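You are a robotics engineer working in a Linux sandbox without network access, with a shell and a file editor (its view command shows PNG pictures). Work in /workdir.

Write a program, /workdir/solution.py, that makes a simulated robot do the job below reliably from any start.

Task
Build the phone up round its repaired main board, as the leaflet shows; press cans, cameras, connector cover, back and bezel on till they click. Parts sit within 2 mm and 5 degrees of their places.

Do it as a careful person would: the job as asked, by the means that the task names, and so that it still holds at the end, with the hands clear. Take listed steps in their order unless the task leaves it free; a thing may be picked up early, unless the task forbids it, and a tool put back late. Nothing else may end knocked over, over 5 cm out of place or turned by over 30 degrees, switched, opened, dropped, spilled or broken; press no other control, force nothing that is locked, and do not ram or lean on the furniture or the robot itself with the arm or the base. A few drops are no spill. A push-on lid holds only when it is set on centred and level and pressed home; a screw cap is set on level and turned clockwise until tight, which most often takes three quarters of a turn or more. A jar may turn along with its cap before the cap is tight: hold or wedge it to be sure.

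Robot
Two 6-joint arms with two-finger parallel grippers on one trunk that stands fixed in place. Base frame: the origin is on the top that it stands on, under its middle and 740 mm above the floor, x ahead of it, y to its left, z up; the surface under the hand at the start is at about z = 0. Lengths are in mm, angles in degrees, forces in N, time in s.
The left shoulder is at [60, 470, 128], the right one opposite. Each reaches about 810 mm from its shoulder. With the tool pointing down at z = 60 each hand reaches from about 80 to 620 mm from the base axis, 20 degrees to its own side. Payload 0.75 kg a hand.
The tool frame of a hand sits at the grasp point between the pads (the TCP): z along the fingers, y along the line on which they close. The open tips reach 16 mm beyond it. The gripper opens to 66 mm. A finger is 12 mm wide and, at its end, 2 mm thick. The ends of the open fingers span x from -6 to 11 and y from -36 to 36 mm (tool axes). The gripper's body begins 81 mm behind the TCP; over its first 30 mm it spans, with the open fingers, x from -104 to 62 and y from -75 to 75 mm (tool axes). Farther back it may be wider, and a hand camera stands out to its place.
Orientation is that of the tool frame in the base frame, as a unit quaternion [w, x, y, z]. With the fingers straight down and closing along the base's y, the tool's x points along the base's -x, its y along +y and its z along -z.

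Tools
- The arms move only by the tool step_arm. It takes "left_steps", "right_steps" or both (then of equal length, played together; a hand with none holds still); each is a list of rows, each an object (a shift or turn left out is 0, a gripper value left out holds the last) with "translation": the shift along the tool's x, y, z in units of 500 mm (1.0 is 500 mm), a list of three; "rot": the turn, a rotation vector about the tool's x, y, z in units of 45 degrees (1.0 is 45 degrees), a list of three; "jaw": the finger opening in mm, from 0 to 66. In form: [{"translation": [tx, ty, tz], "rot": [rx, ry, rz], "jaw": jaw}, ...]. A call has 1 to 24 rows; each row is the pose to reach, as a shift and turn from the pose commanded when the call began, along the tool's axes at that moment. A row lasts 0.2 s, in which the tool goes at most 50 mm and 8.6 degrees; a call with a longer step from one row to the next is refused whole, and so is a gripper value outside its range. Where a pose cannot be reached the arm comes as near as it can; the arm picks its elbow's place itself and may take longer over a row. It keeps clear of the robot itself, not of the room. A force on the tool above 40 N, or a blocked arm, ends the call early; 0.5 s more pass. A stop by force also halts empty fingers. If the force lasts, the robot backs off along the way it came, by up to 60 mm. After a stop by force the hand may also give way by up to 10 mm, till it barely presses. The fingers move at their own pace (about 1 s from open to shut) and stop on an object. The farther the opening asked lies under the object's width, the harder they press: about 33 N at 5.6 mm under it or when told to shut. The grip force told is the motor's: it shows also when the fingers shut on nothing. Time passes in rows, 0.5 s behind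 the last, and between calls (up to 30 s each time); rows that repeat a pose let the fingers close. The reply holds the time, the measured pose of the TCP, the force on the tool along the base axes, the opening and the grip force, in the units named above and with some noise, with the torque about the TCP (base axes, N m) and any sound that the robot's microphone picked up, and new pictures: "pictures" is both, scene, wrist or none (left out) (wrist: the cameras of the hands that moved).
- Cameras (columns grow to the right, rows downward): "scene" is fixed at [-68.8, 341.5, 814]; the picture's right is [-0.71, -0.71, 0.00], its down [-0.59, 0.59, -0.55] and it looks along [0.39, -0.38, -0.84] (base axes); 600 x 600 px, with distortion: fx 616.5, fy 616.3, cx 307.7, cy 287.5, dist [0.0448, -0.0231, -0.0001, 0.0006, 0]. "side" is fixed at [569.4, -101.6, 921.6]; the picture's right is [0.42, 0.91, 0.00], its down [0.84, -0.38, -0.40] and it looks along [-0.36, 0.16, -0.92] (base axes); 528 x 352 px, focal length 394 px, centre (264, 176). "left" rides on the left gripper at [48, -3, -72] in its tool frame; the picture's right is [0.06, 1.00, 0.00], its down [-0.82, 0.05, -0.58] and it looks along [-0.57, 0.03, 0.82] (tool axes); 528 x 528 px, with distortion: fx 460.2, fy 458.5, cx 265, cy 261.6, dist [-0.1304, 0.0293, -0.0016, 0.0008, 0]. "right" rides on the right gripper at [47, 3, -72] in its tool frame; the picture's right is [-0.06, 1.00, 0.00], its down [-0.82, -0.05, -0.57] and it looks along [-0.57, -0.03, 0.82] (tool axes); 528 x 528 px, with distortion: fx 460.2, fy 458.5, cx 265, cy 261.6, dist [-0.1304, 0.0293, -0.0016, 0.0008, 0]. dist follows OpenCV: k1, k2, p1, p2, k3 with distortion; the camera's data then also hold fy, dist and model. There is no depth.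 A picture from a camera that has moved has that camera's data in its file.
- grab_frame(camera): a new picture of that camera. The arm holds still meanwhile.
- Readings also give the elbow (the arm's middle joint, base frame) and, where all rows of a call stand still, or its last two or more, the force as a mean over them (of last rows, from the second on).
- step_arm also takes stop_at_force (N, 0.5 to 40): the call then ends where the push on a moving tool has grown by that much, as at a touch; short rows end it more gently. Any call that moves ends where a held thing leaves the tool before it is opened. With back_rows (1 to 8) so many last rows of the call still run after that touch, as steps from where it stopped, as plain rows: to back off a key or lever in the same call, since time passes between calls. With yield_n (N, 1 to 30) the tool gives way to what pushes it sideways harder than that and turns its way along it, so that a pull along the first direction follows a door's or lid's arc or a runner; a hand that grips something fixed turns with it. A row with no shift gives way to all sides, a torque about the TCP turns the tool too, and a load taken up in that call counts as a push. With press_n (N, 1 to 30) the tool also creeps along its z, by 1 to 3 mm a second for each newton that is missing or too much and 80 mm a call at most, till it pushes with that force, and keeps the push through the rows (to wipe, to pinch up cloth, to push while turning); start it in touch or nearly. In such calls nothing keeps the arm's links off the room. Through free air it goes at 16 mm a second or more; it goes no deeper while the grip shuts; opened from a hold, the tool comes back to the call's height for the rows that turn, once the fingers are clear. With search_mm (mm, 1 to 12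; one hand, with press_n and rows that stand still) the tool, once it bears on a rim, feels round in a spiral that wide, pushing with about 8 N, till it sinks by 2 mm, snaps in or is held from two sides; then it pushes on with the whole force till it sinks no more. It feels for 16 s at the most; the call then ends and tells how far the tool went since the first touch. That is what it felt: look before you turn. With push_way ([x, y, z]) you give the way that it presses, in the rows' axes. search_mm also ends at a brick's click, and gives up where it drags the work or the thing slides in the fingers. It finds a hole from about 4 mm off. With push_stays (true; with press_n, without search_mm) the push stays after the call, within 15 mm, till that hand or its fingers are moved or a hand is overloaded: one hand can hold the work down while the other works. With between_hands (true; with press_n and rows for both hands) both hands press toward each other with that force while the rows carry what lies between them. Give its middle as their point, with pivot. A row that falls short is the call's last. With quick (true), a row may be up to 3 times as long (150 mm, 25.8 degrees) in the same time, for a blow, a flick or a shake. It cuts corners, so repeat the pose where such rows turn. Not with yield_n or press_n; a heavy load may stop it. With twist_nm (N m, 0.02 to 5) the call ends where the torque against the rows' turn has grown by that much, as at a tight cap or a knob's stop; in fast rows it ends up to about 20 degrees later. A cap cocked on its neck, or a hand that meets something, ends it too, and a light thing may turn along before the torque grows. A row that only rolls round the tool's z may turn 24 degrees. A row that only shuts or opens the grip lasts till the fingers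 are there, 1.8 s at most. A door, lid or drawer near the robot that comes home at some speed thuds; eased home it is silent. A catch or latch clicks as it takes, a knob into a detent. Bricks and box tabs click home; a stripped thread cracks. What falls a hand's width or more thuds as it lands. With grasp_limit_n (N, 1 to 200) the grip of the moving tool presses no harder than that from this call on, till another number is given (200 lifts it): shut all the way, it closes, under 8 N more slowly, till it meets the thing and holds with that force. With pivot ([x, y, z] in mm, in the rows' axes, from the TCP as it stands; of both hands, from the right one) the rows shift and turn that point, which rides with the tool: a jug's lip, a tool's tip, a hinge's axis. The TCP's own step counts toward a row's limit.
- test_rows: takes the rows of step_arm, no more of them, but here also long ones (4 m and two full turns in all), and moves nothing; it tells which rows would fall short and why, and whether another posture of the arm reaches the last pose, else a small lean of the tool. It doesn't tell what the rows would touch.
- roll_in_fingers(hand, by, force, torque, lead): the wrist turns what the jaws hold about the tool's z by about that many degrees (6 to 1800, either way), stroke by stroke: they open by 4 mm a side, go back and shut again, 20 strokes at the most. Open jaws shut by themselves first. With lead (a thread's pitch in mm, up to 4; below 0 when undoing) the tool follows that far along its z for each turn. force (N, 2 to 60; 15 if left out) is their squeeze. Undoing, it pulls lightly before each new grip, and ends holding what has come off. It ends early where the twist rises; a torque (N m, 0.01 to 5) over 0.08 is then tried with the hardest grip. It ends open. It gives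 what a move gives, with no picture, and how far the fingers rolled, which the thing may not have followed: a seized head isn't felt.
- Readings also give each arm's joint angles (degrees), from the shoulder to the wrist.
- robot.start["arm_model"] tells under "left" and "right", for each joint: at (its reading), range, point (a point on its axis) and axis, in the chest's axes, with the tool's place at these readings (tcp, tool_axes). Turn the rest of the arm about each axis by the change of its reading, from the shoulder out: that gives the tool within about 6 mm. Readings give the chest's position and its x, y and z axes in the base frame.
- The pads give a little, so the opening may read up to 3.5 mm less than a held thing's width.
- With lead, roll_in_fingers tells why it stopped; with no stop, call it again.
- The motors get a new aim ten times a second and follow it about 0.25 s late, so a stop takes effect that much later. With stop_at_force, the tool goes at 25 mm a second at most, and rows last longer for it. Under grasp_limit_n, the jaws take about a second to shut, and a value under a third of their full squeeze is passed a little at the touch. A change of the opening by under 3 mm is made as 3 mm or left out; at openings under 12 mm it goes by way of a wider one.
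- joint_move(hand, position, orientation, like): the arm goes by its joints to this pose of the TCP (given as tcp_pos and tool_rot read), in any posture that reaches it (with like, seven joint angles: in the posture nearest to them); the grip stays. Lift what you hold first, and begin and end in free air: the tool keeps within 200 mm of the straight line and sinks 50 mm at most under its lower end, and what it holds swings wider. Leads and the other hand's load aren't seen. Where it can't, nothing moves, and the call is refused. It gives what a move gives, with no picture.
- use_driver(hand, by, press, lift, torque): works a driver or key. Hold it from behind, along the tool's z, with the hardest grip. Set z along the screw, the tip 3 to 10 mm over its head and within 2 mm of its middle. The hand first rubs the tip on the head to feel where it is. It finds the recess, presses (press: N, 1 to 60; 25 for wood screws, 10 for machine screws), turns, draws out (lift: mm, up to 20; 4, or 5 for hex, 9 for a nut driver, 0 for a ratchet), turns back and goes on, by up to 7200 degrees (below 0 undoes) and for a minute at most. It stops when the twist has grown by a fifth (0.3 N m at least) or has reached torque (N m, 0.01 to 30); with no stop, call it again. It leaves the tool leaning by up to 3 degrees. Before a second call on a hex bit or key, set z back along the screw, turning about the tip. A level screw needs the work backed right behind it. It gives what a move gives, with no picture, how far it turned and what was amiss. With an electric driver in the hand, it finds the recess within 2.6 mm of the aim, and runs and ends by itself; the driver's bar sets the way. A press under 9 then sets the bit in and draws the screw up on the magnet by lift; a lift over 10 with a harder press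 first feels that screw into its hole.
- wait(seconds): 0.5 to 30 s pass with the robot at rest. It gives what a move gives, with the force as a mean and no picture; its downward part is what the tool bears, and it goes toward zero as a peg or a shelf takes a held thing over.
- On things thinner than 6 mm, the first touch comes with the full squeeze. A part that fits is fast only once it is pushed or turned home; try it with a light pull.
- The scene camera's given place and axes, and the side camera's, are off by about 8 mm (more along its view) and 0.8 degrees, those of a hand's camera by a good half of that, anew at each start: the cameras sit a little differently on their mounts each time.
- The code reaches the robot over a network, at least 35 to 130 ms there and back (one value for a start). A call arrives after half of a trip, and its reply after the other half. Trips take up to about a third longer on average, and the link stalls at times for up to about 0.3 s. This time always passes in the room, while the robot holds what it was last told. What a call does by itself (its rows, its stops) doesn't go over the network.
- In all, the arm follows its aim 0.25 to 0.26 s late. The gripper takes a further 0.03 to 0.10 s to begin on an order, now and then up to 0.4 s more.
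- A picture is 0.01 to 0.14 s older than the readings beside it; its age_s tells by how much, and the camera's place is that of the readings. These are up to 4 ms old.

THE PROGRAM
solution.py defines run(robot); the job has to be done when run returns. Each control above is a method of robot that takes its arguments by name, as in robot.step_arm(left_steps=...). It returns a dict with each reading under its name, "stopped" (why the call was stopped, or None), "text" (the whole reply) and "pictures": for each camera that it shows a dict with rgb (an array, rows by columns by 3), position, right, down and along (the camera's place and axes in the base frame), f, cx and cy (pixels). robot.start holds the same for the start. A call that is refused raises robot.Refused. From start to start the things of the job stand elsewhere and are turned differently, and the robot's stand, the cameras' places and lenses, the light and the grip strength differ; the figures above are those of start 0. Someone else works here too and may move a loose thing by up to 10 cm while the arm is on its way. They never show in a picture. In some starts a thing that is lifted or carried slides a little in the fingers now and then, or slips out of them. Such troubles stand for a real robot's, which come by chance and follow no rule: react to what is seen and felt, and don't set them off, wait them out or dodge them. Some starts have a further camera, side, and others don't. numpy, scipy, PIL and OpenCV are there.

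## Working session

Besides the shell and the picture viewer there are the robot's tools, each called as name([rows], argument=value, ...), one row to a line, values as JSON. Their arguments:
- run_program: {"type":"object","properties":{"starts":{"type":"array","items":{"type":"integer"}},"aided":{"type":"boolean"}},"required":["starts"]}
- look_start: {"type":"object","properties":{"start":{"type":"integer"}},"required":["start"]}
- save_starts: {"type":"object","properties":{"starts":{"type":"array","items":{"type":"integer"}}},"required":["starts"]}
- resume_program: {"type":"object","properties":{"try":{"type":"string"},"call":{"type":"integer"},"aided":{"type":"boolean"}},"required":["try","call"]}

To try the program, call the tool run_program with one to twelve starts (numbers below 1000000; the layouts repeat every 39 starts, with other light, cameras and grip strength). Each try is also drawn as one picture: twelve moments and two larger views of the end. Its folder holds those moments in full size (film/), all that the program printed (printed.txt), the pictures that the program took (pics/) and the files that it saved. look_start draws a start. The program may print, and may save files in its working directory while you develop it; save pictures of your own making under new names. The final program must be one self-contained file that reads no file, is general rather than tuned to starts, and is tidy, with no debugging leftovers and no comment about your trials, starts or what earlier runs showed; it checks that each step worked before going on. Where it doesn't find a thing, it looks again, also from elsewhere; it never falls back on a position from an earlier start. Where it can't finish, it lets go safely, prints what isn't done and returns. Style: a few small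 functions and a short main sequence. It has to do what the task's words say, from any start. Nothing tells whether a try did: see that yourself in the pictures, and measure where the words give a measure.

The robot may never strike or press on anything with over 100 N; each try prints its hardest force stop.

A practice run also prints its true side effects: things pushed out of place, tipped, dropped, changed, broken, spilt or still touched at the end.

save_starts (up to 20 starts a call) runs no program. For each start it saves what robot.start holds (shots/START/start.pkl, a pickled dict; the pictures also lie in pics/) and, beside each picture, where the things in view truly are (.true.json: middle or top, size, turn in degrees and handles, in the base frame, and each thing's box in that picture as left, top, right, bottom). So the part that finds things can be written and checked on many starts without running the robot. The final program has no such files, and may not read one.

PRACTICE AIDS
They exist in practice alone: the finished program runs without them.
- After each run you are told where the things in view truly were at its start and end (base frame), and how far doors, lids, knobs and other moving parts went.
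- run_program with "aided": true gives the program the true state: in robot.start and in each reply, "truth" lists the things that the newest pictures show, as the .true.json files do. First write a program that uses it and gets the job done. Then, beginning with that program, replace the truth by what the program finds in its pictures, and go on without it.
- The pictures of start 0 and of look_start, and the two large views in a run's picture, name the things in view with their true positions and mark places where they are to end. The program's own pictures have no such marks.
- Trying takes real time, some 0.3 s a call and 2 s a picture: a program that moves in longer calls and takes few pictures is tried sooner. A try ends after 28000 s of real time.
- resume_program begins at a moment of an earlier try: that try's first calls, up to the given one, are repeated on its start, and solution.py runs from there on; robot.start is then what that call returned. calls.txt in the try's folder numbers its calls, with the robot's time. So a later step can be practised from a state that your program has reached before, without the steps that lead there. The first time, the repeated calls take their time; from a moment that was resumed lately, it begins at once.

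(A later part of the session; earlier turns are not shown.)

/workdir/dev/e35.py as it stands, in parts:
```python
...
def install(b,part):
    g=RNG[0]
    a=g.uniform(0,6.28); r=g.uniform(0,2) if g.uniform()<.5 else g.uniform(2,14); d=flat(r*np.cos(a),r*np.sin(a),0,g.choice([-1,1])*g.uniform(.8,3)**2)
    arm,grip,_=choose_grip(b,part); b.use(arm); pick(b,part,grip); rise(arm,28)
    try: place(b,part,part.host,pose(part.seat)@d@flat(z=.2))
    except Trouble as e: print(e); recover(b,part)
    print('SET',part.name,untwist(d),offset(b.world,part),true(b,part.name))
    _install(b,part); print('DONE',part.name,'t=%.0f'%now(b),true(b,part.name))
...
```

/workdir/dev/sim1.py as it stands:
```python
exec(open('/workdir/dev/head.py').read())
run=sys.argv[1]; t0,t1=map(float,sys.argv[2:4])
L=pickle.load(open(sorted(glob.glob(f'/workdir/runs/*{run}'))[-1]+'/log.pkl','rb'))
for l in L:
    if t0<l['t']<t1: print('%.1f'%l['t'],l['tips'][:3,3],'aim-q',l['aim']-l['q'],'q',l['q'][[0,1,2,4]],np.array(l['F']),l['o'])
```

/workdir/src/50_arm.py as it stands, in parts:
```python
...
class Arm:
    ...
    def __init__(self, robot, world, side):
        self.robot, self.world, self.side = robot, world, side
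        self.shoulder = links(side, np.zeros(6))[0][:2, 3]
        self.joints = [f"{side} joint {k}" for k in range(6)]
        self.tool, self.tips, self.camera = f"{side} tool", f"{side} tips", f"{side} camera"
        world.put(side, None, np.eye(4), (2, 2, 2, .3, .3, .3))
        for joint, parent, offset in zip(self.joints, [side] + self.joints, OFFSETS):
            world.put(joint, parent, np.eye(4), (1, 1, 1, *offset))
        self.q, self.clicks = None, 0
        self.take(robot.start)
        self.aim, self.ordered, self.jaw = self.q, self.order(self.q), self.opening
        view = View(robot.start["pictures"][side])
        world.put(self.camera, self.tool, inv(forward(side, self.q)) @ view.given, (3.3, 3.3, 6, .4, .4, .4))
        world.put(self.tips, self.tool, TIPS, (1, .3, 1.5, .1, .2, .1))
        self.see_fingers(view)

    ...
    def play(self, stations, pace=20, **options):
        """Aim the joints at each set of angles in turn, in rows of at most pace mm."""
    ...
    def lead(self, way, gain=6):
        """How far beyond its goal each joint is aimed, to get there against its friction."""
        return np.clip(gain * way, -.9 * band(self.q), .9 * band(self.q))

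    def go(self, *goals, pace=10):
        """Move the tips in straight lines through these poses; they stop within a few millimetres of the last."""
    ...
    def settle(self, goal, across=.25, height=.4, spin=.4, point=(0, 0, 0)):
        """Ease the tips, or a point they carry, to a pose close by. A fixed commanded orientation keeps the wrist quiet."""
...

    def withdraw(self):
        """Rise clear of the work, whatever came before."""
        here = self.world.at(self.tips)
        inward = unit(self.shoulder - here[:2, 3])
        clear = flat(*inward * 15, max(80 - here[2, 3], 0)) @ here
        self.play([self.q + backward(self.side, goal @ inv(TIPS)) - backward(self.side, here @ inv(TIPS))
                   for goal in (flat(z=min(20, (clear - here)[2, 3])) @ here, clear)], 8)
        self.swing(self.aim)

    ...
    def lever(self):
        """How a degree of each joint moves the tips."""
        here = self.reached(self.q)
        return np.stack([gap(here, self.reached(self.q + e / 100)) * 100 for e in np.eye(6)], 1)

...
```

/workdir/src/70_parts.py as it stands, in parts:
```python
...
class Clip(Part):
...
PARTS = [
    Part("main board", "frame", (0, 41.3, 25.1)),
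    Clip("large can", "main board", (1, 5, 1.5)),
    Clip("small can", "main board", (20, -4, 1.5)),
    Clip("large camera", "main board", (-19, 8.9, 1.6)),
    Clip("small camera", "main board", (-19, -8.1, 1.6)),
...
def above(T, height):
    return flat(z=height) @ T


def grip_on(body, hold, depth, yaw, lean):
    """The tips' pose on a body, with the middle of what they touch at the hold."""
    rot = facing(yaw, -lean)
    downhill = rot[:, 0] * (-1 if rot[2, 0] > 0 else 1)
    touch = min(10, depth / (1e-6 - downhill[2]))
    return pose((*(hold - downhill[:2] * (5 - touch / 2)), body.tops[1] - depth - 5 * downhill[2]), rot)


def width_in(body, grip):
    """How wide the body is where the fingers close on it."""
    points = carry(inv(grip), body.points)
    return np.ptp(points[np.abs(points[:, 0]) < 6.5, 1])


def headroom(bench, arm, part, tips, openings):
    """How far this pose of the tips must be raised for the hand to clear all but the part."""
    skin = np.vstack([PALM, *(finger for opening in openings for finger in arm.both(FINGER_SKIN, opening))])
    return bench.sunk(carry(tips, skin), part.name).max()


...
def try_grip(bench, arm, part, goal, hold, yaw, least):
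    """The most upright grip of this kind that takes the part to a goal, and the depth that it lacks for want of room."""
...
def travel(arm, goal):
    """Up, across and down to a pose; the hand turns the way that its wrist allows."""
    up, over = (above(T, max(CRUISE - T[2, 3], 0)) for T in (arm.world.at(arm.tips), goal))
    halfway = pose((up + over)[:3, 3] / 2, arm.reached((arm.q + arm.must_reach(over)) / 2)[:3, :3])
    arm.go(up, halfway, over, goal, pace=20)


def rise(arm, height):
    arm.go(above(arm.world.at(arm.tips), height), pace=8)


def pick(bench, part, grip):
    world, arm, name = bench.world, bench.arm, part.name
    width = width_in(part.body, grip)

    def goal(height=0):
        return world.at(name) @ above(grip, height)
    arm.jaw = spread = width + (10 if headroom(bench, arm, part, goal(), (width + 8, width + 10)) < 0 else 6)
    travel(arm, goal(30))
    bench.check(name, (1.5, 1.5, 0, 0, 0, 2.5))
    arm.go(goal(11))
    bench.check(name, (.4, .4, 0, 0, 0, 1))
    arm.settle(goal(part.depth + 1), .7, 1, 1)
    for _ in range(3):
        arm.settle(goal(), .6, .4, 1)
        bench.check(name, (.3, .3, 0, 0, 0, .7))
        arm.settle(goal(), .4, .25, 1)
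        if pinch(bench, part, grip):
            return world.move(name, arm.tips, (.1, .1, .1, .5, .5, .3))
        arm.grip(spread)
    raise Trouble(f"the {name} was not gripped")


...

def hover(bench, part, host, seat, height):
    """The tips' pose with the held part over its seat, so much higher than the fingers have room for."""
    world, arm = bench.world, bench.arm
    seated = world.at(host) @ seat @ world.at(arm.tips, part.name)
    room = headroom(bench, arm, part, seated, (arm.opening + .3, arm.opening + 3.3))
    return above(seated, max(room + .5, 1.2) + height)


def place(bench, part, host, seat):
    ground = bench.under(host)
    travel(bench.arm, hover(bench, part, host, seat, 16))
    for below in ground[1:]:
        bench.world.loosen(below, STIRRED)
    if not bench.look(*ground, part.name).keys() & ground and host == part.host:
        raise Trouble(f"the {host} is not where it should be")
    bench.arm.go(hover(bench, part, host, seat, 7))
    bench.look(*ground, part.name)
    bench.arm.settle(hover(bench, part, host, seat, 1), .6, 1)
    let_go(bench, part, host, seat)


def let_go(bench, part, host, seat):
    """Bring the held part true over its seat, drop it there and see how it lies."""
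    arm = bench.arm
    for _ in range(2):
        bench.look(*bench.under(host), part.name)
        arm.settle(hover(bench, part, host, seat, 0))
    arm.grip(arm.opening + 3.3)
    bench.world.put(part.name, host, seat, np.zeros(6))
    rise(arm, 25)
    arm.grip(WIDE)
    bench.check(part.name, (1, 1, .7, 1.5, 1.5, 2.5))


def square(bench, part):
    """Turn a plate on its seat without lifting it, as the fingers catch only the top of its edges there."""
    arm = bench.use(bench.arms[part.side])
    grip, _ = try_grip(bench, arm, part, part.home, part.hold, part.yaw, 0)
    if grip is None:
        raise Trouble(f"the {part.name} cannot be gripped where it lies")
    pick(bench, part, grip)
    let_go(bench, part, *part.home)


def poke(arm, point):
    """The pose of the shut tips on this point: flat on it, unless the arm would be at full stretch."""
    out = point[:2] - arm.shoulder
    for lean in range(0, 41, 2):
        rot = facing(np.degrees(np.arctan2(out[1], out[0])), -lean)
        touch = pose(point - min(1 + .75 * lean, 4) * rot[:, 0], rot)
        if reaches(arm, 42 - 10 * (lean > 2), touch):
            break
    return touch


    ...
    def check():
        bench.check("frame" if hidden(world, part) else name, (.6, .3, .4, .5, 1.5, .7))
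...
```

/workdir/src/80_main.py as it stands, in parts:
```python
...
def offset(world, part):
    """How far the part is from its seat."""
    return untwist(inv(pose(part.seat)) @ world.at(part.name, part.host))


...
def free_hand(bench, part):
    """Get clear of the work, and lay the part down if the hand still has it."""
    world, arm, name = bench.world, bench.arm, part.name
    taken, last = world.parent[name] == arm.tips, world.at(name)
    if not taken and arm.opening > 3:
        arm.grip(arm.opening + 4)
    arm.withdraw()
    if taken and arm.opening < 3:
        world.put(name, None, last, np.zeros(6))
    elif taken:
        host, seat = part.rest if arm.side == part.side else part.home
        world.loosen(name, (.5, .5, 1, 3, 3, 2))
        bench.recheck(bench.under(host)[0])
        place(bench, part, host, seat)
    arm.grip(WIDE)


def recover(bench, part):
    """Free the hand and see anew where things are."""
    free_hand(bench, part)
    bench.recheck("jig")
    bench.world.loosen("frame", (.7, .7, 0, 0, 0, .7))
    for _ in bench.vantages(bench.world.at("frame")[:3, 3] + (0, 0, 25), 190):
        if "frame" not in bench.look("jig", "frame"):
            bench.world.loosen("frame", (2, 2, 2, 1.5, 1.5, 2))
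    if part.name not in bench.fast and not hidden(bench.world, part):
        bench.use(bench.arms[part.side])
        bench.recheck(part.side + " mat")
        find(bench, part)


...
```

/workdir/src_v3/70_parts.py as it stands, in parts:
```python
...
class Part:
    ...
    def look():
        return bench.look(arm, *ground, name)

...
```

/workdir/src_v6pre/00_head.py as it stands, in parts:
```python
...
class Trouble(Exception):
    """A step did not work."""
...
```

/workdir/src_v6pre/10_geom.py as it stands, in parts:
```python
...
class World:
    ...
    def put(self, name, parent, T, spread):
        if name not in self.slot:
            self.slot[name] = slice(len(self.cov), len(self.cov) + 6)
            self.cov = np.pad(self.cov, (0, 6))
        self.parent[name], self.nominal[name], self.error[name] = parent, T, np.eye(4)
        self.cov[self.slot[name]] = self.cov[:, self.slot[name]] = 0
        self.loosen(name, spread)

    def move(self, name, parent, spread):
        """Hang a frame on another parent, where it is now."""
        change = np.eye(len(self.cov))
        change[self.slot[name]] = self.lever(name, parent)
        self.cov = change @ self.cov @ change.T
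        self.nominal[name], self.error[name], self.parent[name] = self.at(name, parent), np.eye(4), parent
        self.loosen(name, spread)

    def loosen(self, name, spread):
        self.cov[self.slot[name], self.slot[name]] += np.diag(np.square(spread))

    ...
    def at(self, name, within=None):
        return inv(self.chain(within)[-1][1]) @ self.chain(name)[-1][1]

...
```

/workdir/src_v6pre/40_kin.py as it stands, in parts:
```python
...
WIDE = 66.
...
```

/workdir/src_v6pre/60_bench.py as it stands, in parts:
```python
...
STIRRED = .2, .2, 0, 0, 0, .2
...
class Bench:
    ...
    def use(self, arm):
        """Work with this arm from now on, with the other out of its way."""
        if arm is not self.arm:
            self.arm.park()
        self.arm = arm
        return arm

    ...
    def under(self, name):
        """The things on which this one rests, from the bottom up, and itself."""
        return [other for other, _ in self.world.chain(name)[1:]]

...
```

```bash
cd /workdir; awk '/^== square/{f=1} f' runs/046_start33/full.txt | cut -c1-150 | head -120; python3 dev/sim1.py 046_start33 185 215 | cut -c1-170
```

```text
== square t=158 back right
== pick t=158 back right
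  v024 jig              n 301 share 0.95 [-0.05 -0.22 -0.01 -0.06  0.02  0.02] sd [0.27 0.27 0.27 0.1 ] 0.1s g0
  v024 frame            n  65 share 0.77 [-0.03 -0.06  0.04 -0.01  0.    0.07] sd [0.24 0.32 0.14 0.24] 0.1s g0
  v024 back             n 229 share 0.83 [-0.02 -0.04  0.39 -0.07 -0.58 -0.13] sd [1.51 1.53 0.4  2.51] 0.3s g0
  v025 jig              n 279 share 0.94 [ 0.12 -0.04 -0.12 -0.03 -0.   -0.04] sd [0.17 0.18 0.18 0.08] 0.1s g0
  v025 frame            n  67 share 0.83 [-0.03 -0.03  0.02 -0.01 -0.    0.03] sd [0.22 0.36 0.11 0.25] 0.1s g0
  v025 back             n 211 share 0.86 [ 0.08 -0.05 -0.06  0.03  0.08 -0.08] sd [0.41 0.49 0.18 1.01] 0.1s g0
  settle 3s [-0.92 -0.55 -6.09 -0.3   0.23 -0.1 ] -> [-0.    0.45 -0.65 -0.06 -0.12 -0.09]
  settle 13s [ 0.01  0.48 -9.15 -0.06 -0.12 -0.09] -> [-0.02 -0.24 -0.56 -0.3   0.1  -0.14]
  v026 jig              n 200 share 0.94 [-0.25  0.08 -0.02  0.01  0.04  0.01] sd [0.17 0.17 0.18 0.07] 0.1s g0
  v026 frame            n  68 share 0.80 [-0.06 -0.01  0.01 -0.   -0.    0.04] sd [0.22 0.38 0.1  0.24] 0.1s g2
  v026 back             n 183 share 0.83 [ 0.03  0.05 -0.08  0.05  0.01  0.01] sd [0.31 0.41 0.13 0.72] 0.1s g1
  settle 3s [ 0.08  0.01 -0.54 -0.25  0.04 -0.08] -> [-0.04 -0.09 -0.1  -0.27  0.05 -0.09]
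== pinch t=188 back right
  v027 jig              n 193 share 0.94 [-0.11  0.03 -0.06 -0.01  0.02  0.03] sd [0.14 0.15 0.14 0.06] 0.1s g0
  v027 frame            n  57 share 0.85 [ 0.01 -0.05  0.02 -0.01 -0.    0.01] sd [0.08 0.35 0.09 0.12] 0.1s g0
  v027 back             n 173 share 0.80 [-0.09  0.36  0.06  0.24  0.11 -0.31] sd [0.16 0.34 0.11 0.49] 0.1s g0
  ok held back 59.8 [ 0.05 -0.36  0.62] tilt 4
  v028 jig              n 192 share 0.95 [-0.09  0.02 -0.04 -0.01  0.02  0.02] sd [0.13 0.14 0.13 0.06] 0.1s g0
  v028 frame            n  57 share 0.65 [ 0.   -0.02  0.01 -0.   -0.    0.01] sd [0.07 0.34 0.09 0.09] 0.1s g2
  v028 back             n 173 share 0.81 [ 0.03 -0.13 -0.04 -0.36 -0.78  0.5 ] sd [0.12 0.22 0.14 0.31] 0.1s g0
  !! t=193.0 stopped in row 4 (right hand): the held thing left the tool; the commanded pose is now the []
back: stopped in row 4 (right hand): the held thing left the tool
== recover t=193 back right
  v029 right mat        n 107 share 0.93 [ 0.26  0.07 -0.1   0.01 -0.02 -0.02] sd [0.75 0.49 0.57 0.15] 0.1s g1
== place t=198 back right
  v030 right mat        n  28 share 0.98 [ 0.09  0.05  0.07  0.01 -0.01 -0.01] sd [0.58 0.33 0.45 0.13] 0.1s g0
  v030 back             n  33 share 0.00 [0. 0. 0. 0. 0. 0.] sd [0.5  0.53 1.   2.  ] 0.1s g0
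  v030 back             n  33 share 0.00 [0. 0. 0. 0. 0. 0.] sd [0.54 0.57 1.81 2.06] 0.1s g0
  v031 right mat        n  25 share 0.97 [-0.22  0.03  0.05  0.01  0.03 -0.  ] sd [0.24 0.32 0.3  0.12] 0.0s g0
  v031 back             n  33 share 0.00 [0. 0. 0. 0. 0. 0.] sd [0.5  0.53 1.   2.  ] 0.1s g0
  v031 back             n  33 share 0.00 [0. 0. 0. 0. 0. 0.] sd [0.54 0.57 1.81 2.06] 0.1s g0
  settle 3s [ 0.51 -0.42 -7.39 -0.22  0.04 -0.11] -> [ 0.03 -0.37 -0.56 -0.01  0.1   0.1 ]
  v032 right mat        n  20 share 0.86 [ 0.08  0.01  0.05  0.01 -0.01 -0.  ] sd [0.21 0.33 0.28 0.12] 0.0s g0
  v032 back             n  33 share 0.00 [-0.    0.    0.    0.01 -0.    0.  ] sd [0.5  0.53 1.   2.  ] 0.1s g0
  v032 back             n  33 share 0.00 [-0.    0.    0.    0.02 -0.    0.  ] sd [0.54 0.57 1.81 2.06] 0.1s g0
  settle 3s [ 0.1  -0.24 -1.51 -0.02  0.1   0.1 ] -> [-0.07 -0.11 -0.34 -0.35  0.16  0.08]
  v033 right mat        n  18 share 0.94 [ 0.09  0.01  0.06  0.01 -0.01 -0.  ] sd [0.2  0.33 0.28 0.12] 0.0s g0
  v033 back             n  33 share 0.00 [0. 0. 0. 0. 0. 0.] sd [0.5  0.53 1.   2.  ] 0.1s g0
  v033 back             n  33 share 0.00 [0. 0. 0. 0. 0. 0.] sd [0.54 0.57 1.81 2.06] 0.1s g0
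  settle 0s [-0.01 -0.08 -0.27 -0.36  0.16  0.08] -> [-0.01 -0.08 -0.27 -0.36  0.16  0.08]
  v034 right mat        n 118 share 0.94 [ 0.14 -0.03 -0.1  -0.01 -0.04  0.01] sd [0.23 0.31 0.28 0.12] 0.0s g0
  v034 back             n 232 share 0.00 [-0.02 -0.02 -0.   -0.02 -0.01  0.06] sd [1.01 1.04 0.73 2.5 ] 0.3s g0
back: the back is not where it should be
== recover t=220 back right
  v035 jig              n 543 share 0.85 [-0.33 -0.24  0.31  0.01  0.04  0.04] sd [0.65 0.55 0.81 0.12] 0.2s g0
  v036 jig              n 468 share 0.84 [-0.08  0.29  0.05  0.06  0.01 -0.01] sd [0.27 0.26 0.35 0.09] 0.1s g0
  v036 frame            n1179 share 0.05 [ 0.19 -0.17  0.    0.   -0.    0.24] sd [0.71 0.78 0.19 0.71] 0.2s g0
  v037 jig              n 394 share 0.94 [-0.19 -0.08 -0.11 -0.02  0.02  0.03] sd [0.28 0.28 0.25 0.09] 0.1s g0
  v037 frame            n1032 share 0.07 [0.56 0.26 0.18 0.14 0.11 0.4 ] sd [2.12 2.15 2.01 2.12] 0.4s g0
  v038 jig              n 404 share 0.88 [-0.11 -0.24 -0.11 -0.05  0.01 -0.03] sd [0.27 0.27 0.21 0.1 ] 0.1s g0
  v038 frame            n1009 share 0.07 [ 0.1   0.67 -0.05 -0.05  0.19  0.21] sd [2.92 2.93 2.83 2.92] 0.5s g0
  v039 right mat        n 277 share 0.84 [ 0.26 -0.03 -0.27 -0.   -0.04  0.04] sd [0.57 0.33 0.49 0.12] 0.1s g1
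== confirm t=239 back right
  v040 right mat        n 246 share 0.90 [ 0.08 -0.1   0.2   0.01  0.02  0.  ] sd [0.42 0.31 0.31 0.09] 0.1s g1
  v040 back             n 344 share 0.06 [ 0.5   0.01 -0.02 -0.19 -0.09 -3.58] sd [1.51 1.51 0.53 5.  ] 0.4s g0
  v041 right mat        n 270 share 0.86 [-0.11 -0.29  0.14 -0.03  0.04  0.03] sd [0.33 0.36 0.25 0.1 ] 0.1s g1
  v041 back             n 308 share 0.07 [ 0.04  0.64  0.03  0.24  0.14 -2.82] sd [1.51 1.51 0.53 5.  ] 0.4s g0
confirm back False [ 237. -216.   13.] -> [ 237.6 -216.3   13. ] tilt 0 t=243
  v042 jig              n 282 share 0.81 [-0.45  0.57  0.35  0.02  0.01  0.01] sd [0.82 1.13 0.52 0.16] 0.1s g0
  v042 left mat         n   9 share nan None sd [1.15 1.87 0.59 0.2 ] 0.0s g0
  v042 right mat        n 250 share 0.91 [-0.04  0.28  0.02  0.03  0.01 -0.05] sd [0.21 0.26 0.16 0.08] 0.1s g0
  v042 back             n 344 share 0.21 [-0.37  0.01  0.06  0.05 -1.18 -0.34] sd [1.99 1.99 0.99 5.  ] 0.3s g1
  v042 back             n 344 share 0.21 [ 0.    0.   -0.    0.01 -0.04 -0.  ] sd [0.5  0.5  0.25 1.25] 0.1s g0
  v042 back             n 327 share 0.15 [ 1.56  1.94 -0.08  2.24 -0.09  1.58] sd [1.66 1.66 0.66 5.  ] 0.3s g0
  v042 back             n 295 share 0.24 [-0.01  0.05 -0.   -0.04 -0.06 -0.24] sd [0.41 0.41 0.16 1.25] 0.1s g0
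  v042 back             n 273 share 0.23 [-0.22 -0.19  0.01 -0.06  0.42 -0.15] sd [1.66 1.66 0.66 5.  ] 0.3s g0
  v042 back             n 274 share 0.23 [-0.01 -0.    0.   -0.01  0.03  0.02] sd [0.42 0.42 0.17 1.25] 0.1s g0
  v042 back             n 265 share 0.32 [-0.15 -0.22  0.01 -0.15  0.04 -0.03] sd [1.99 1.99 0.99 5.  ] 0.3s g0
  v042 back             n 265 share 0.32 [-0.03  0.01  0.01  0.02 -0.   -0.04] sd [0.5  0.5  0.25 1.25] 0.1s g0
  v042 back             n 277 share 0.36 [-1.47 -2.64 -0.01 -2.1   0.28  8.37] sd [1.99 1.99 0.99 5.  ] 0.3s g0
  v042 back             n 244 share 0.38 [ 0.01 -0.02 -0.   -0.05  0.05  0.17] sd [0.5  0.5  0.25 1.25] 0.1s g0
  v042 back             n 344 share 0.18 [-2.63 -0.86  0.05 -0.55  0.54  4.69] sd [1.5 1.5 0.5 5. ] 0.4s g0
  v042 back             n 336 share 0.20 [-0.12  0.    0.   -0.01  0.02 -0.  ] sd [0.38 0.38 0.13 1.25] 0.1s g0
  v042 back             n 342 share 0.21 [ 3.98  0.57 -0.96  0.03 -3.82 -0.43] sd [1.98 1.98 0.98 5.  ] 0.3s g0
  v042 back             n 276 share 0.23 [ 0.3   0.02 -0.06 -0.04 -0.07 -0.15] sd [0.5  0.5  0.25 1.25] 0.1s g0
  v042 back             n 303 share 0.02 [ 0.02  0.1   0.    0.03  0.01 -0.3 ] sd [1.5 1.5 0.5 5. ] 0.4s g0
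  v042 back             n 304 share 0.02 [ 0.    0.01  0.    0.    0.   -0.02] sd [0.38 0.38 0.13 1.25] 0.1s g0
  v043 jig              n 102 share 0.88 [-0.05  0.12  0.27  0.04  0.02  0.  ] sd [0.48 0.46 0.43 0.13] 0.0s g0
  v043 left mat         n   0 share nan None sd [1.13 1.9  0.57 0.2 ] 0.0s g0
  v043 right mat        n 267 share 0.88 [-0.01  0.05 -0.03  0.01  0.   -0.02] sd [0.16 0.24 0.15 0.07] 0.1s g1
  v043 back             n 252 share 0.37 [-0.76  0.04  0.11 -0.02 -0.14 -0.85] sd [1.98 1.98 0.98 5.  ] 0.4s g0
  v043 back             n 249 share 0.40 [-0.24 -0.04  0.03 -0.07 -0.02 -0.33] sd [0.5  0.5  0.25 1.25] 0.1s g0
  v043 back             n 250 share 0.16 [-0.86 -0.04  0.22 -1.16 -1.18 -2.06] sd [2.45 2.45 1.45 5.  ] 0.3s g2
  v043 back             n 236 share 0.18 [ 0.22 -0.   -0.06 -0.28  0.29 -0.46] sd [0.61 0.61 0.36 1.25] 0.1s g0
  v043 back             n 302 share 0.23 [ 5.05 -0.58 -0.69 -1.18 -3.07 -1.33] sd [1.66 1.66 0.66 5.  ] 0.3s g0
  v043 back             n 269 share 0.29 [ 0.06 -0.02 -0.01 -0.02  0.04  0.22] sd [0.42 0.42 0.17 1.25] 0.1s g1
  v043 back             n 291 share 0.19 [-5.27  1.17 -0.1   0.23 -0.62  4.01] sd [3.5 3.5 2.5 5. ] 0.5s g0
  v043 back             n 288 share 0.18 [-0.2   0.04 -0.    0.   -0.01  0.17] sd [0.88 0.88 0.62 1.25] 0.1s g0
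  v043 back             n 324 share 0.34 [-0.34  1.37 -0.01 -3.52 -0.23  5.69] sd [1.66 1.66 0.66 5.  ] 0.3s g0
  v043 back             n 308 share 0.35 [-0.01  0.03 -0.01 -0.17 -0.01  0.08] sd [0.42 0.42 0.17 1.25] 0.1s g0
  v043 back             n 169 share 0.15 [-0.5   0.01 -0.04  0.23 -0.94 -1.26] sd [2.46 2.46 1.46 5.  ] 0.4s g0
  v043 back             n 171 share 0.42 [-0.09 -0.01 -0.01  0.05 -0.2  -0.26] sd [0.61 0.61 0.36 1.25] 0.1s g0
  v043 back             n 262 share 0.26 [-4.73  1.02  0.16  1.96 -2.11 -1.62] sd [3.5 3.5 2.5 5. ] 0.5s g0
  v043 back             n 268 share 0.27 [-0.01  0.05  0.01  0.09 -0.08 -0.04] sd [0.88 0.88 0.62 1.25] 0.1s g0
  v043 back             n 239 share 0.28 [-0.12 -0.31  0.09  0.75  0.59 -0.84] sd [1.99 1.99 0.99 5.  ] 0.4s g0
  v043 back             n 236 share 0.30 [-0.14  0.01  0.02  0.05  0.01 -0.19] sd [0.5  0.5  0.25 1.25] 0.1s g0
  v044 jig              n 171 share 0.84 [-0.12 -0.73 -0.07 -0.03 -0.01  0.09] sd [0.46 0.56 0.44 0.14] 0.0s g0
  v044 left mat         n   0 share nan None sd [1.13 1.87 0.6  0.2 ] 0.0s g0
  v044 right mat        n 172 share 0.95 [-0.09 -0.09 -0.08  0.01 -0.02 -0.03] sd [0.18 0.24 0.16 0.08] 0.1s g0
  v044 back             n 292 share 0.18 [ 3.   -0.21 -0.83 -0.99 -5.36  2.14] sd [1.98 1.98 0.98 5.  ] 0.3s g0
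  v044 back             n 166 share 0.31 [-0.06 -0.04  0.01  0.03  0.02  0.16] sd [0.5  0.5  0.25 1.25] 0.1s g0
  v044 back             n 314 share 0.23 [ 1.   -0.34 -0.15  0.86  0.47  7.16] sd [1.98 1.98 0.98 5.  ] 0.3s g0
  v044 back             n 320 share 0.24 [-0.01 -0.01  0.   -0.    0.02  0.08] sd [0.5  0.5  0.25 1.25] 0.1s g0
  v044 back             n 310 share 0.20 [-4.43 -1.89 -0.24 -3.04  0.13 -1.69] sd [3.5 3.5 2.5 5. ] 0.5s g0
  v044 back             n 296 share 0.22 [-0.07 -0.04 -0.01 -0.08 -0.04 -0.17] sd [0.88 0.88 0.62 1.25] 0.1s g0
  v044 back             n 314 share 0.27 [ 0.74  0.37 -0.36  3.03  5.13 -1.35] sd [2.08 2.08 1.08 5.  ] 0.4s g1
  v044 back             n 312 share 0.30 [ 0.04  0.04 -0.02  0.17  0.15  0.07] sd [0.52 0.52 0.27 1.25] 0.1s g1
  v044 back             n 313 share 0.17 [ 1.1  -0.51 -0.05 -0.19  0.64 -2.32] sd [1.5 1.5 0.5 5. ] 0.3s g0
  v044 back             n 313 share 0.18 [-0.    0.02  0.   -0.01  0.02 -0.1 ] sd [0.38 0.38 0.13 1.25] 0.1s g0
  v044 back             n 241 share 0.33 [-3.8   0.54  0.03  0.07 -1.95 -1.55] sd [3.22 3.22 2.22 5.  ] 0.5s g0
  v044 back             n 254 share 0.31 [-0.    0.01  0.01 -0.03 -0.07 -0.01] sd [0.81 0.81 0.56 1.25] 0.1s g0
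  v044 back             n 302 share 0.20 [-1.3  -0.43 -0.01 -1.31  0.06 -1.32] sd [2.06 2.06 1.06 5.  ] 0.3s g1
  v044 back             n 298 share 0.24 [-0.18  0.05  0.02 -0.06  0.07 -0.06] sd [0.51 0.51 0.26 1.25] 0.1s g1
  v044 back             n 292 share 0.01 [ 0.01 -0.2   0.01 -0.13 -0.01 -0.09] sd [1.5 1.5 0.5 5. ] 0.4s g0
  v044 back             n 291 share 0.01 [ 0.01 -0.02  0.   -0.02 -0.   -0.05] sd [0.38 0.38 0.13 1.25] 0.1s g0
  v045 jig              n 322 share 0.81 [-0.02 -0.07  0.06 -0.    0.01  0.  ] sd [0.41 0.44 0.47 0.11] 0.1s g0
  v045 left mat         n  40 share 0.47 [-0.19  0.73 -0.02  0.   -0.   -0.01] sd [1.12 1.86 0.53 0.19] 0.1s g0
  v045 right mat        n 190 share 0.81 [ 0.02  0.02 -0.02  0.   -0.    0.01] sd [0.17 0.22 0.18 0.07] 0.1s g1
185.7 [361.66  -1.98  32.95] aim-q [-0.05  0.3   0.57 -0.09 -0.56  0.14] q [57.95 44.74 54.96 78.34] [2.1 3.8 2.6] 65.7
186.7 [361.85  -1.65  32.74] aim-q [-0.01  0.24  0.58 -0.15 -0.41  0.19] q [57.93 44.75 54.97 78.22] [ 8.  12.8  3.1] 65.7
187.6 [361.66  -1.98  32.55] aim-q [-0.03 -0.15  0.44 -0.08  0.02  0.12] q [57.95 44.76 55.   78.28] [ 6.9  9.  -0.7] 65.7
189.4 [361.52  -2.16  32.74] aim-q [ 0.03  0.29  0.2  -0.25 -0.15  0.23] q [57.89 44.65 55.15 78.2 ] [ -8.9 -14.4   0.7] 59.8
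190.1 [361.62  -2.06  32.84] aim-q [ 0.04  0.26  0.28 -0.25 -0.19  0.24] q [57.89 44.69 55.07 78.24] [ -8.9 -12.    0.1] 59.8
191.2 [361.74  -2.03  33.05] aim-q [ 0.04  0.24  0.37 -0.25 -0.26  0.24] q [57.89 44.71 54.98 78.31] [ -7.  -11.7  -0.1] 59.6
193.0 [365.61  -6.92  33.67] aim-q [ 0.42 -0.16  0.41  0.58 -0.9   0.69] q [57.42 44.48 55.3  78.54] [ -9.1 -15.8  -3.2] 49.4
195.0 [357.28 -16.67  68.43] aim-q [-0.08 -1.58  0.62 -0.22  0.27  0.28] q [57.53 40.49 55.87 82.65] [13.3 22.7  0.2] 22.3
195.8 [356.92 -17.52  72.24] aim-q [-0.08 -1.07  0.43 -0.18  0.1   0.06] q [57.53 39.98 56.07 82.81] [14.1 23.1  0.7] 11.8
197.3 [ 278.55 -195.89  157.39] aim-q [-0.08 -0.89  0.64  0.03  0.33 -0.05] q [51.66  6.9  92.55 91.02] [ 9.1 12.9  1.8] 0.0
198.1 [ 278.11 -196.64  157.01] aim-q [-0.06 -0.92  0.58  0.03  0.17 -0.14] q [51.65  6.94 92.61 91.18] [ 8.7 12.6  1.4] 0.0
202.8 [ 237.14 -215.24   31.98] aim-q [-0.09  0.09  0.15 -0.05  0.01 -0.12] q [ 57.01   0.84 125.99  52.2 ] [2.3 5.  0.8] 0.0
203.5 [ 237.24 -215.44   31.88] aim-q [-0.06  0.09  0.11 -0.05  0.04 -0.08] q [ 56.97   0.83 126.03  52.18] [2.8 3.7 1. ] 0.0
205.2 [ 236.54 -216.02   23.21] aim-q [-0.08  0.28 -0.05 -0.11  0.02  0.1 ] q [ 56.99   1.77 126.9   50.36] [-3.1 -5.7 -2.9] 0.0
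206.0 [ 236.64 -216.02   23.31] aim-q [-0.06  0.29 -0.03 -0.12 -0.    0.11] q [ 56.98   1.76 126.88  50.39] [-3.3 -5.1 -2.8] 0.0
208.1 [ 237.57 -215.39   16.76] aim-q [-0.03  0.06  0.13 -0.    0.05 -0.13] q [ 56.95   2.79 127.14  49.07] [ 0.4  0.5 -2.2] 0.0
209.1 [ 236.96 -216.25   16.46] aim-q [-0.19 -0.51  0.37  0.13  0.28 -0.39] q [ 57.01   2.8  127.22  49.22] [ 6.5 10.2 -3.8] 0.0
209.8 [ 236.86 -216.45   16.46] aim-q [-0.11 -0.07  0.06  0.11  0.04 -0.28] q [ 57.01   2.76 127.26  49.2 ] [ 1.6  3.  -1.8] 0.0
211.1 [ 237.31 -216.32   16.13] aim-q [-0.18  0.01  0.5   0.02 -0.39 -0.26] q [ 56.92   2.78 127.32  49.02] [4.1 7.5 1.4] 0.0
212.1 [ 237.   -216.69   15.44] aim-q [-0.02  0.14  0.42 -0.04 -0.33 -0.06] q [ 56.9    2.73 127.55  48.72] [4.8 7.1 1.9] 0.0
213.0 [ 237.1  -216.45   15.24] aim-q [-0.01  0.25  0.39 -0.09 -0.28 -0.01] q [ 56.88   2.73 127.6   48.56] [3.2 3.8 2.8] 0.0
213.8 [ 237.   -216.55   15.24] aim-q [-0.02  0.28  0.1  -0.07 -0.02 -0.05] q [ 56.88   2.71 127.63  48.56] [1.5 2.3 0. ] 0.0
```

```bash
cd /workdir; python3 - <<'E'
import re
def sub(f,a,b):
    s=open(f).read(); assert s.count(a)==1,(f,a,s.count(a)); open(f,'w').write(s.replace(a,b))
f='src/70_parts.py'
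s=open(f).read()
a=s.index('def hover('); b=s.index('def poke(')
sub(f,s[a:b],'''def place(bench, part, host, seat):
    """Let the part go just above its seat, as low as the fingers have room for."""
    world, arm, name = bench.world, bench.arm, part.name
    ground, openings = bench.under(host), arm.opening + np.array([.3, 3.3])

    def goal(height):
        seated = world.at(host) @ seat @ world.at(arm.tips, name)
        return above(seated, max(headroom(bench, arm, part, seated, openings) + .5, 1.2) + height)
    travel(arm, goal(16))
    for below in ground[1:]:
        world.loosen(below, STIRRED)
    if not bench.look(*ground, name).keys() & ground and host == part.host:
        raise Trouble(f"the {host} is not where it should be")
    arm.go(goal(7))
    for height, across, within in (1, .6, 1), (0, .25, .4), (0, .25, .4):
        bench.look(*ground, name)
        arm.settle(goal(height), across, within)
    let_go(bench, part, host, seat)


def let_go(bench, part, host, seat):
    arm = bench.arm
    arm.grip(arm.opening + 3.3)
    bench.world.put(part.name, host, seat, np.zeros(6))
    rise(arm, 25)
    arm.grip(WIDE)
    bench.check(part.name, (1, 1, .7, 1.5, 1.5, 2.5))


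def square(bench, part):
    """Turn a plate on its seat without lifting it, as the fingers catch only the top of its edges there."""
    arm = bench.use(bench.arms[part.side])
    grip, _ = try_grip(bench, arm, part, part.home, part.hold, part.yaw, 0)
    if grip is None:
        raise Trouble(f"the {part.name} is out of reach")
    pick(bench, part, grip)
    for _ in range(2):
        arm.roll(-offset(bench.world, part)[5])
    let_go(bench, part, *part.home)


''')
f='src/50_arm.py'
sub(f,'''    def withdraw(self):''','''    def roll(self, yaw):
        """Turn the tips about the vertical by the last joint alone."""
        need = np.eye(6)[5] * yaw / self.lever()[5, 5]
        self.play([np.r_[self.aim[:5], (self.q + need + self.lead(need))[5]]] * 2)

    def withdraw(self):''')
f='src/80_main.py'
sub(f,'''    taken, last = world.parent[name] == arm.tips, world.at(name)
''','''    taken, last = world.parent[name] == arm.tips, world.at(name)
''')
sub(f,'''    if taken and arm.opening < 3:
''','''    if taken and arm.opening < width_in(part.body, world.at(arm.tips, name)) - 4:
''')
sub(f,'''        if "frame" not in bench.look("jig", "frame"):
''','''        if "frame" not in bench.look("jig", "frame") and part.name != "back":  # which may lie on it and hide it
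''')
E
cat > /tmp/t.py <<'E'
exec(open('/workdir/dev/head.py').read())
for p in PARTS:
    g=grip_on(p.body,p.hold,p.depth,p.yaw,0); print(p.name, round(width_in(p.body,g),1), end='; ')
E
python3 /tmp/t.py; sed -i 's/if g.uniform()<.5 else g.uniform(2,14)/if g.uniform()<.75 else g.uniform(2,14)/; s/g.uniform(.8,3)\*\*2/g.uniform(1.1,3)**2/' dev/e35.py; ./mk.sh e35
```

```text
main board 38.0; large can 22.0; small can 14.0; large camera 12.2; small camera 9.8; connector cover 20.0; coin motor 9.7; earpiece 12.7; charging board 18.7; loudspeaker 18.5; battery 51.2; coil plate 51.8; SIM carrier 14.9; back 60.3; bezel 16.8; built
```

```bash
cd /workdir; python3 - <<'E'
def sub(f,a,b):
    s=open(f).read(); assert s.count(a)==1,(f,a,s.count(a)); open(f,'w').write(s.replace(a,b))
sub('src/80_main.py','''    if taken and arm.opening < width_in(part.body, world.at(arm.tips, name)) - 4:
''','''    if taken and arm.opening < arm.held - 4:
''')
sub('src/70_parts.py','''            return world.move(name, arm.tips, (.1, .1, .1, .5, .5, .3))
''','''            arm.held = arm.opening
            return world.move(name, arm.tips, (.1, .1, .1, .5, .5, .3))
''')
sub('src/50_arm.py','''        self.q, self.clicks = None, 0
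''','''        self.q, self.clicks = None, 0
        self.held = 0  # the opening at which the fingers last took a part
''')
E
./mk.sh e35
```

```text
built
```

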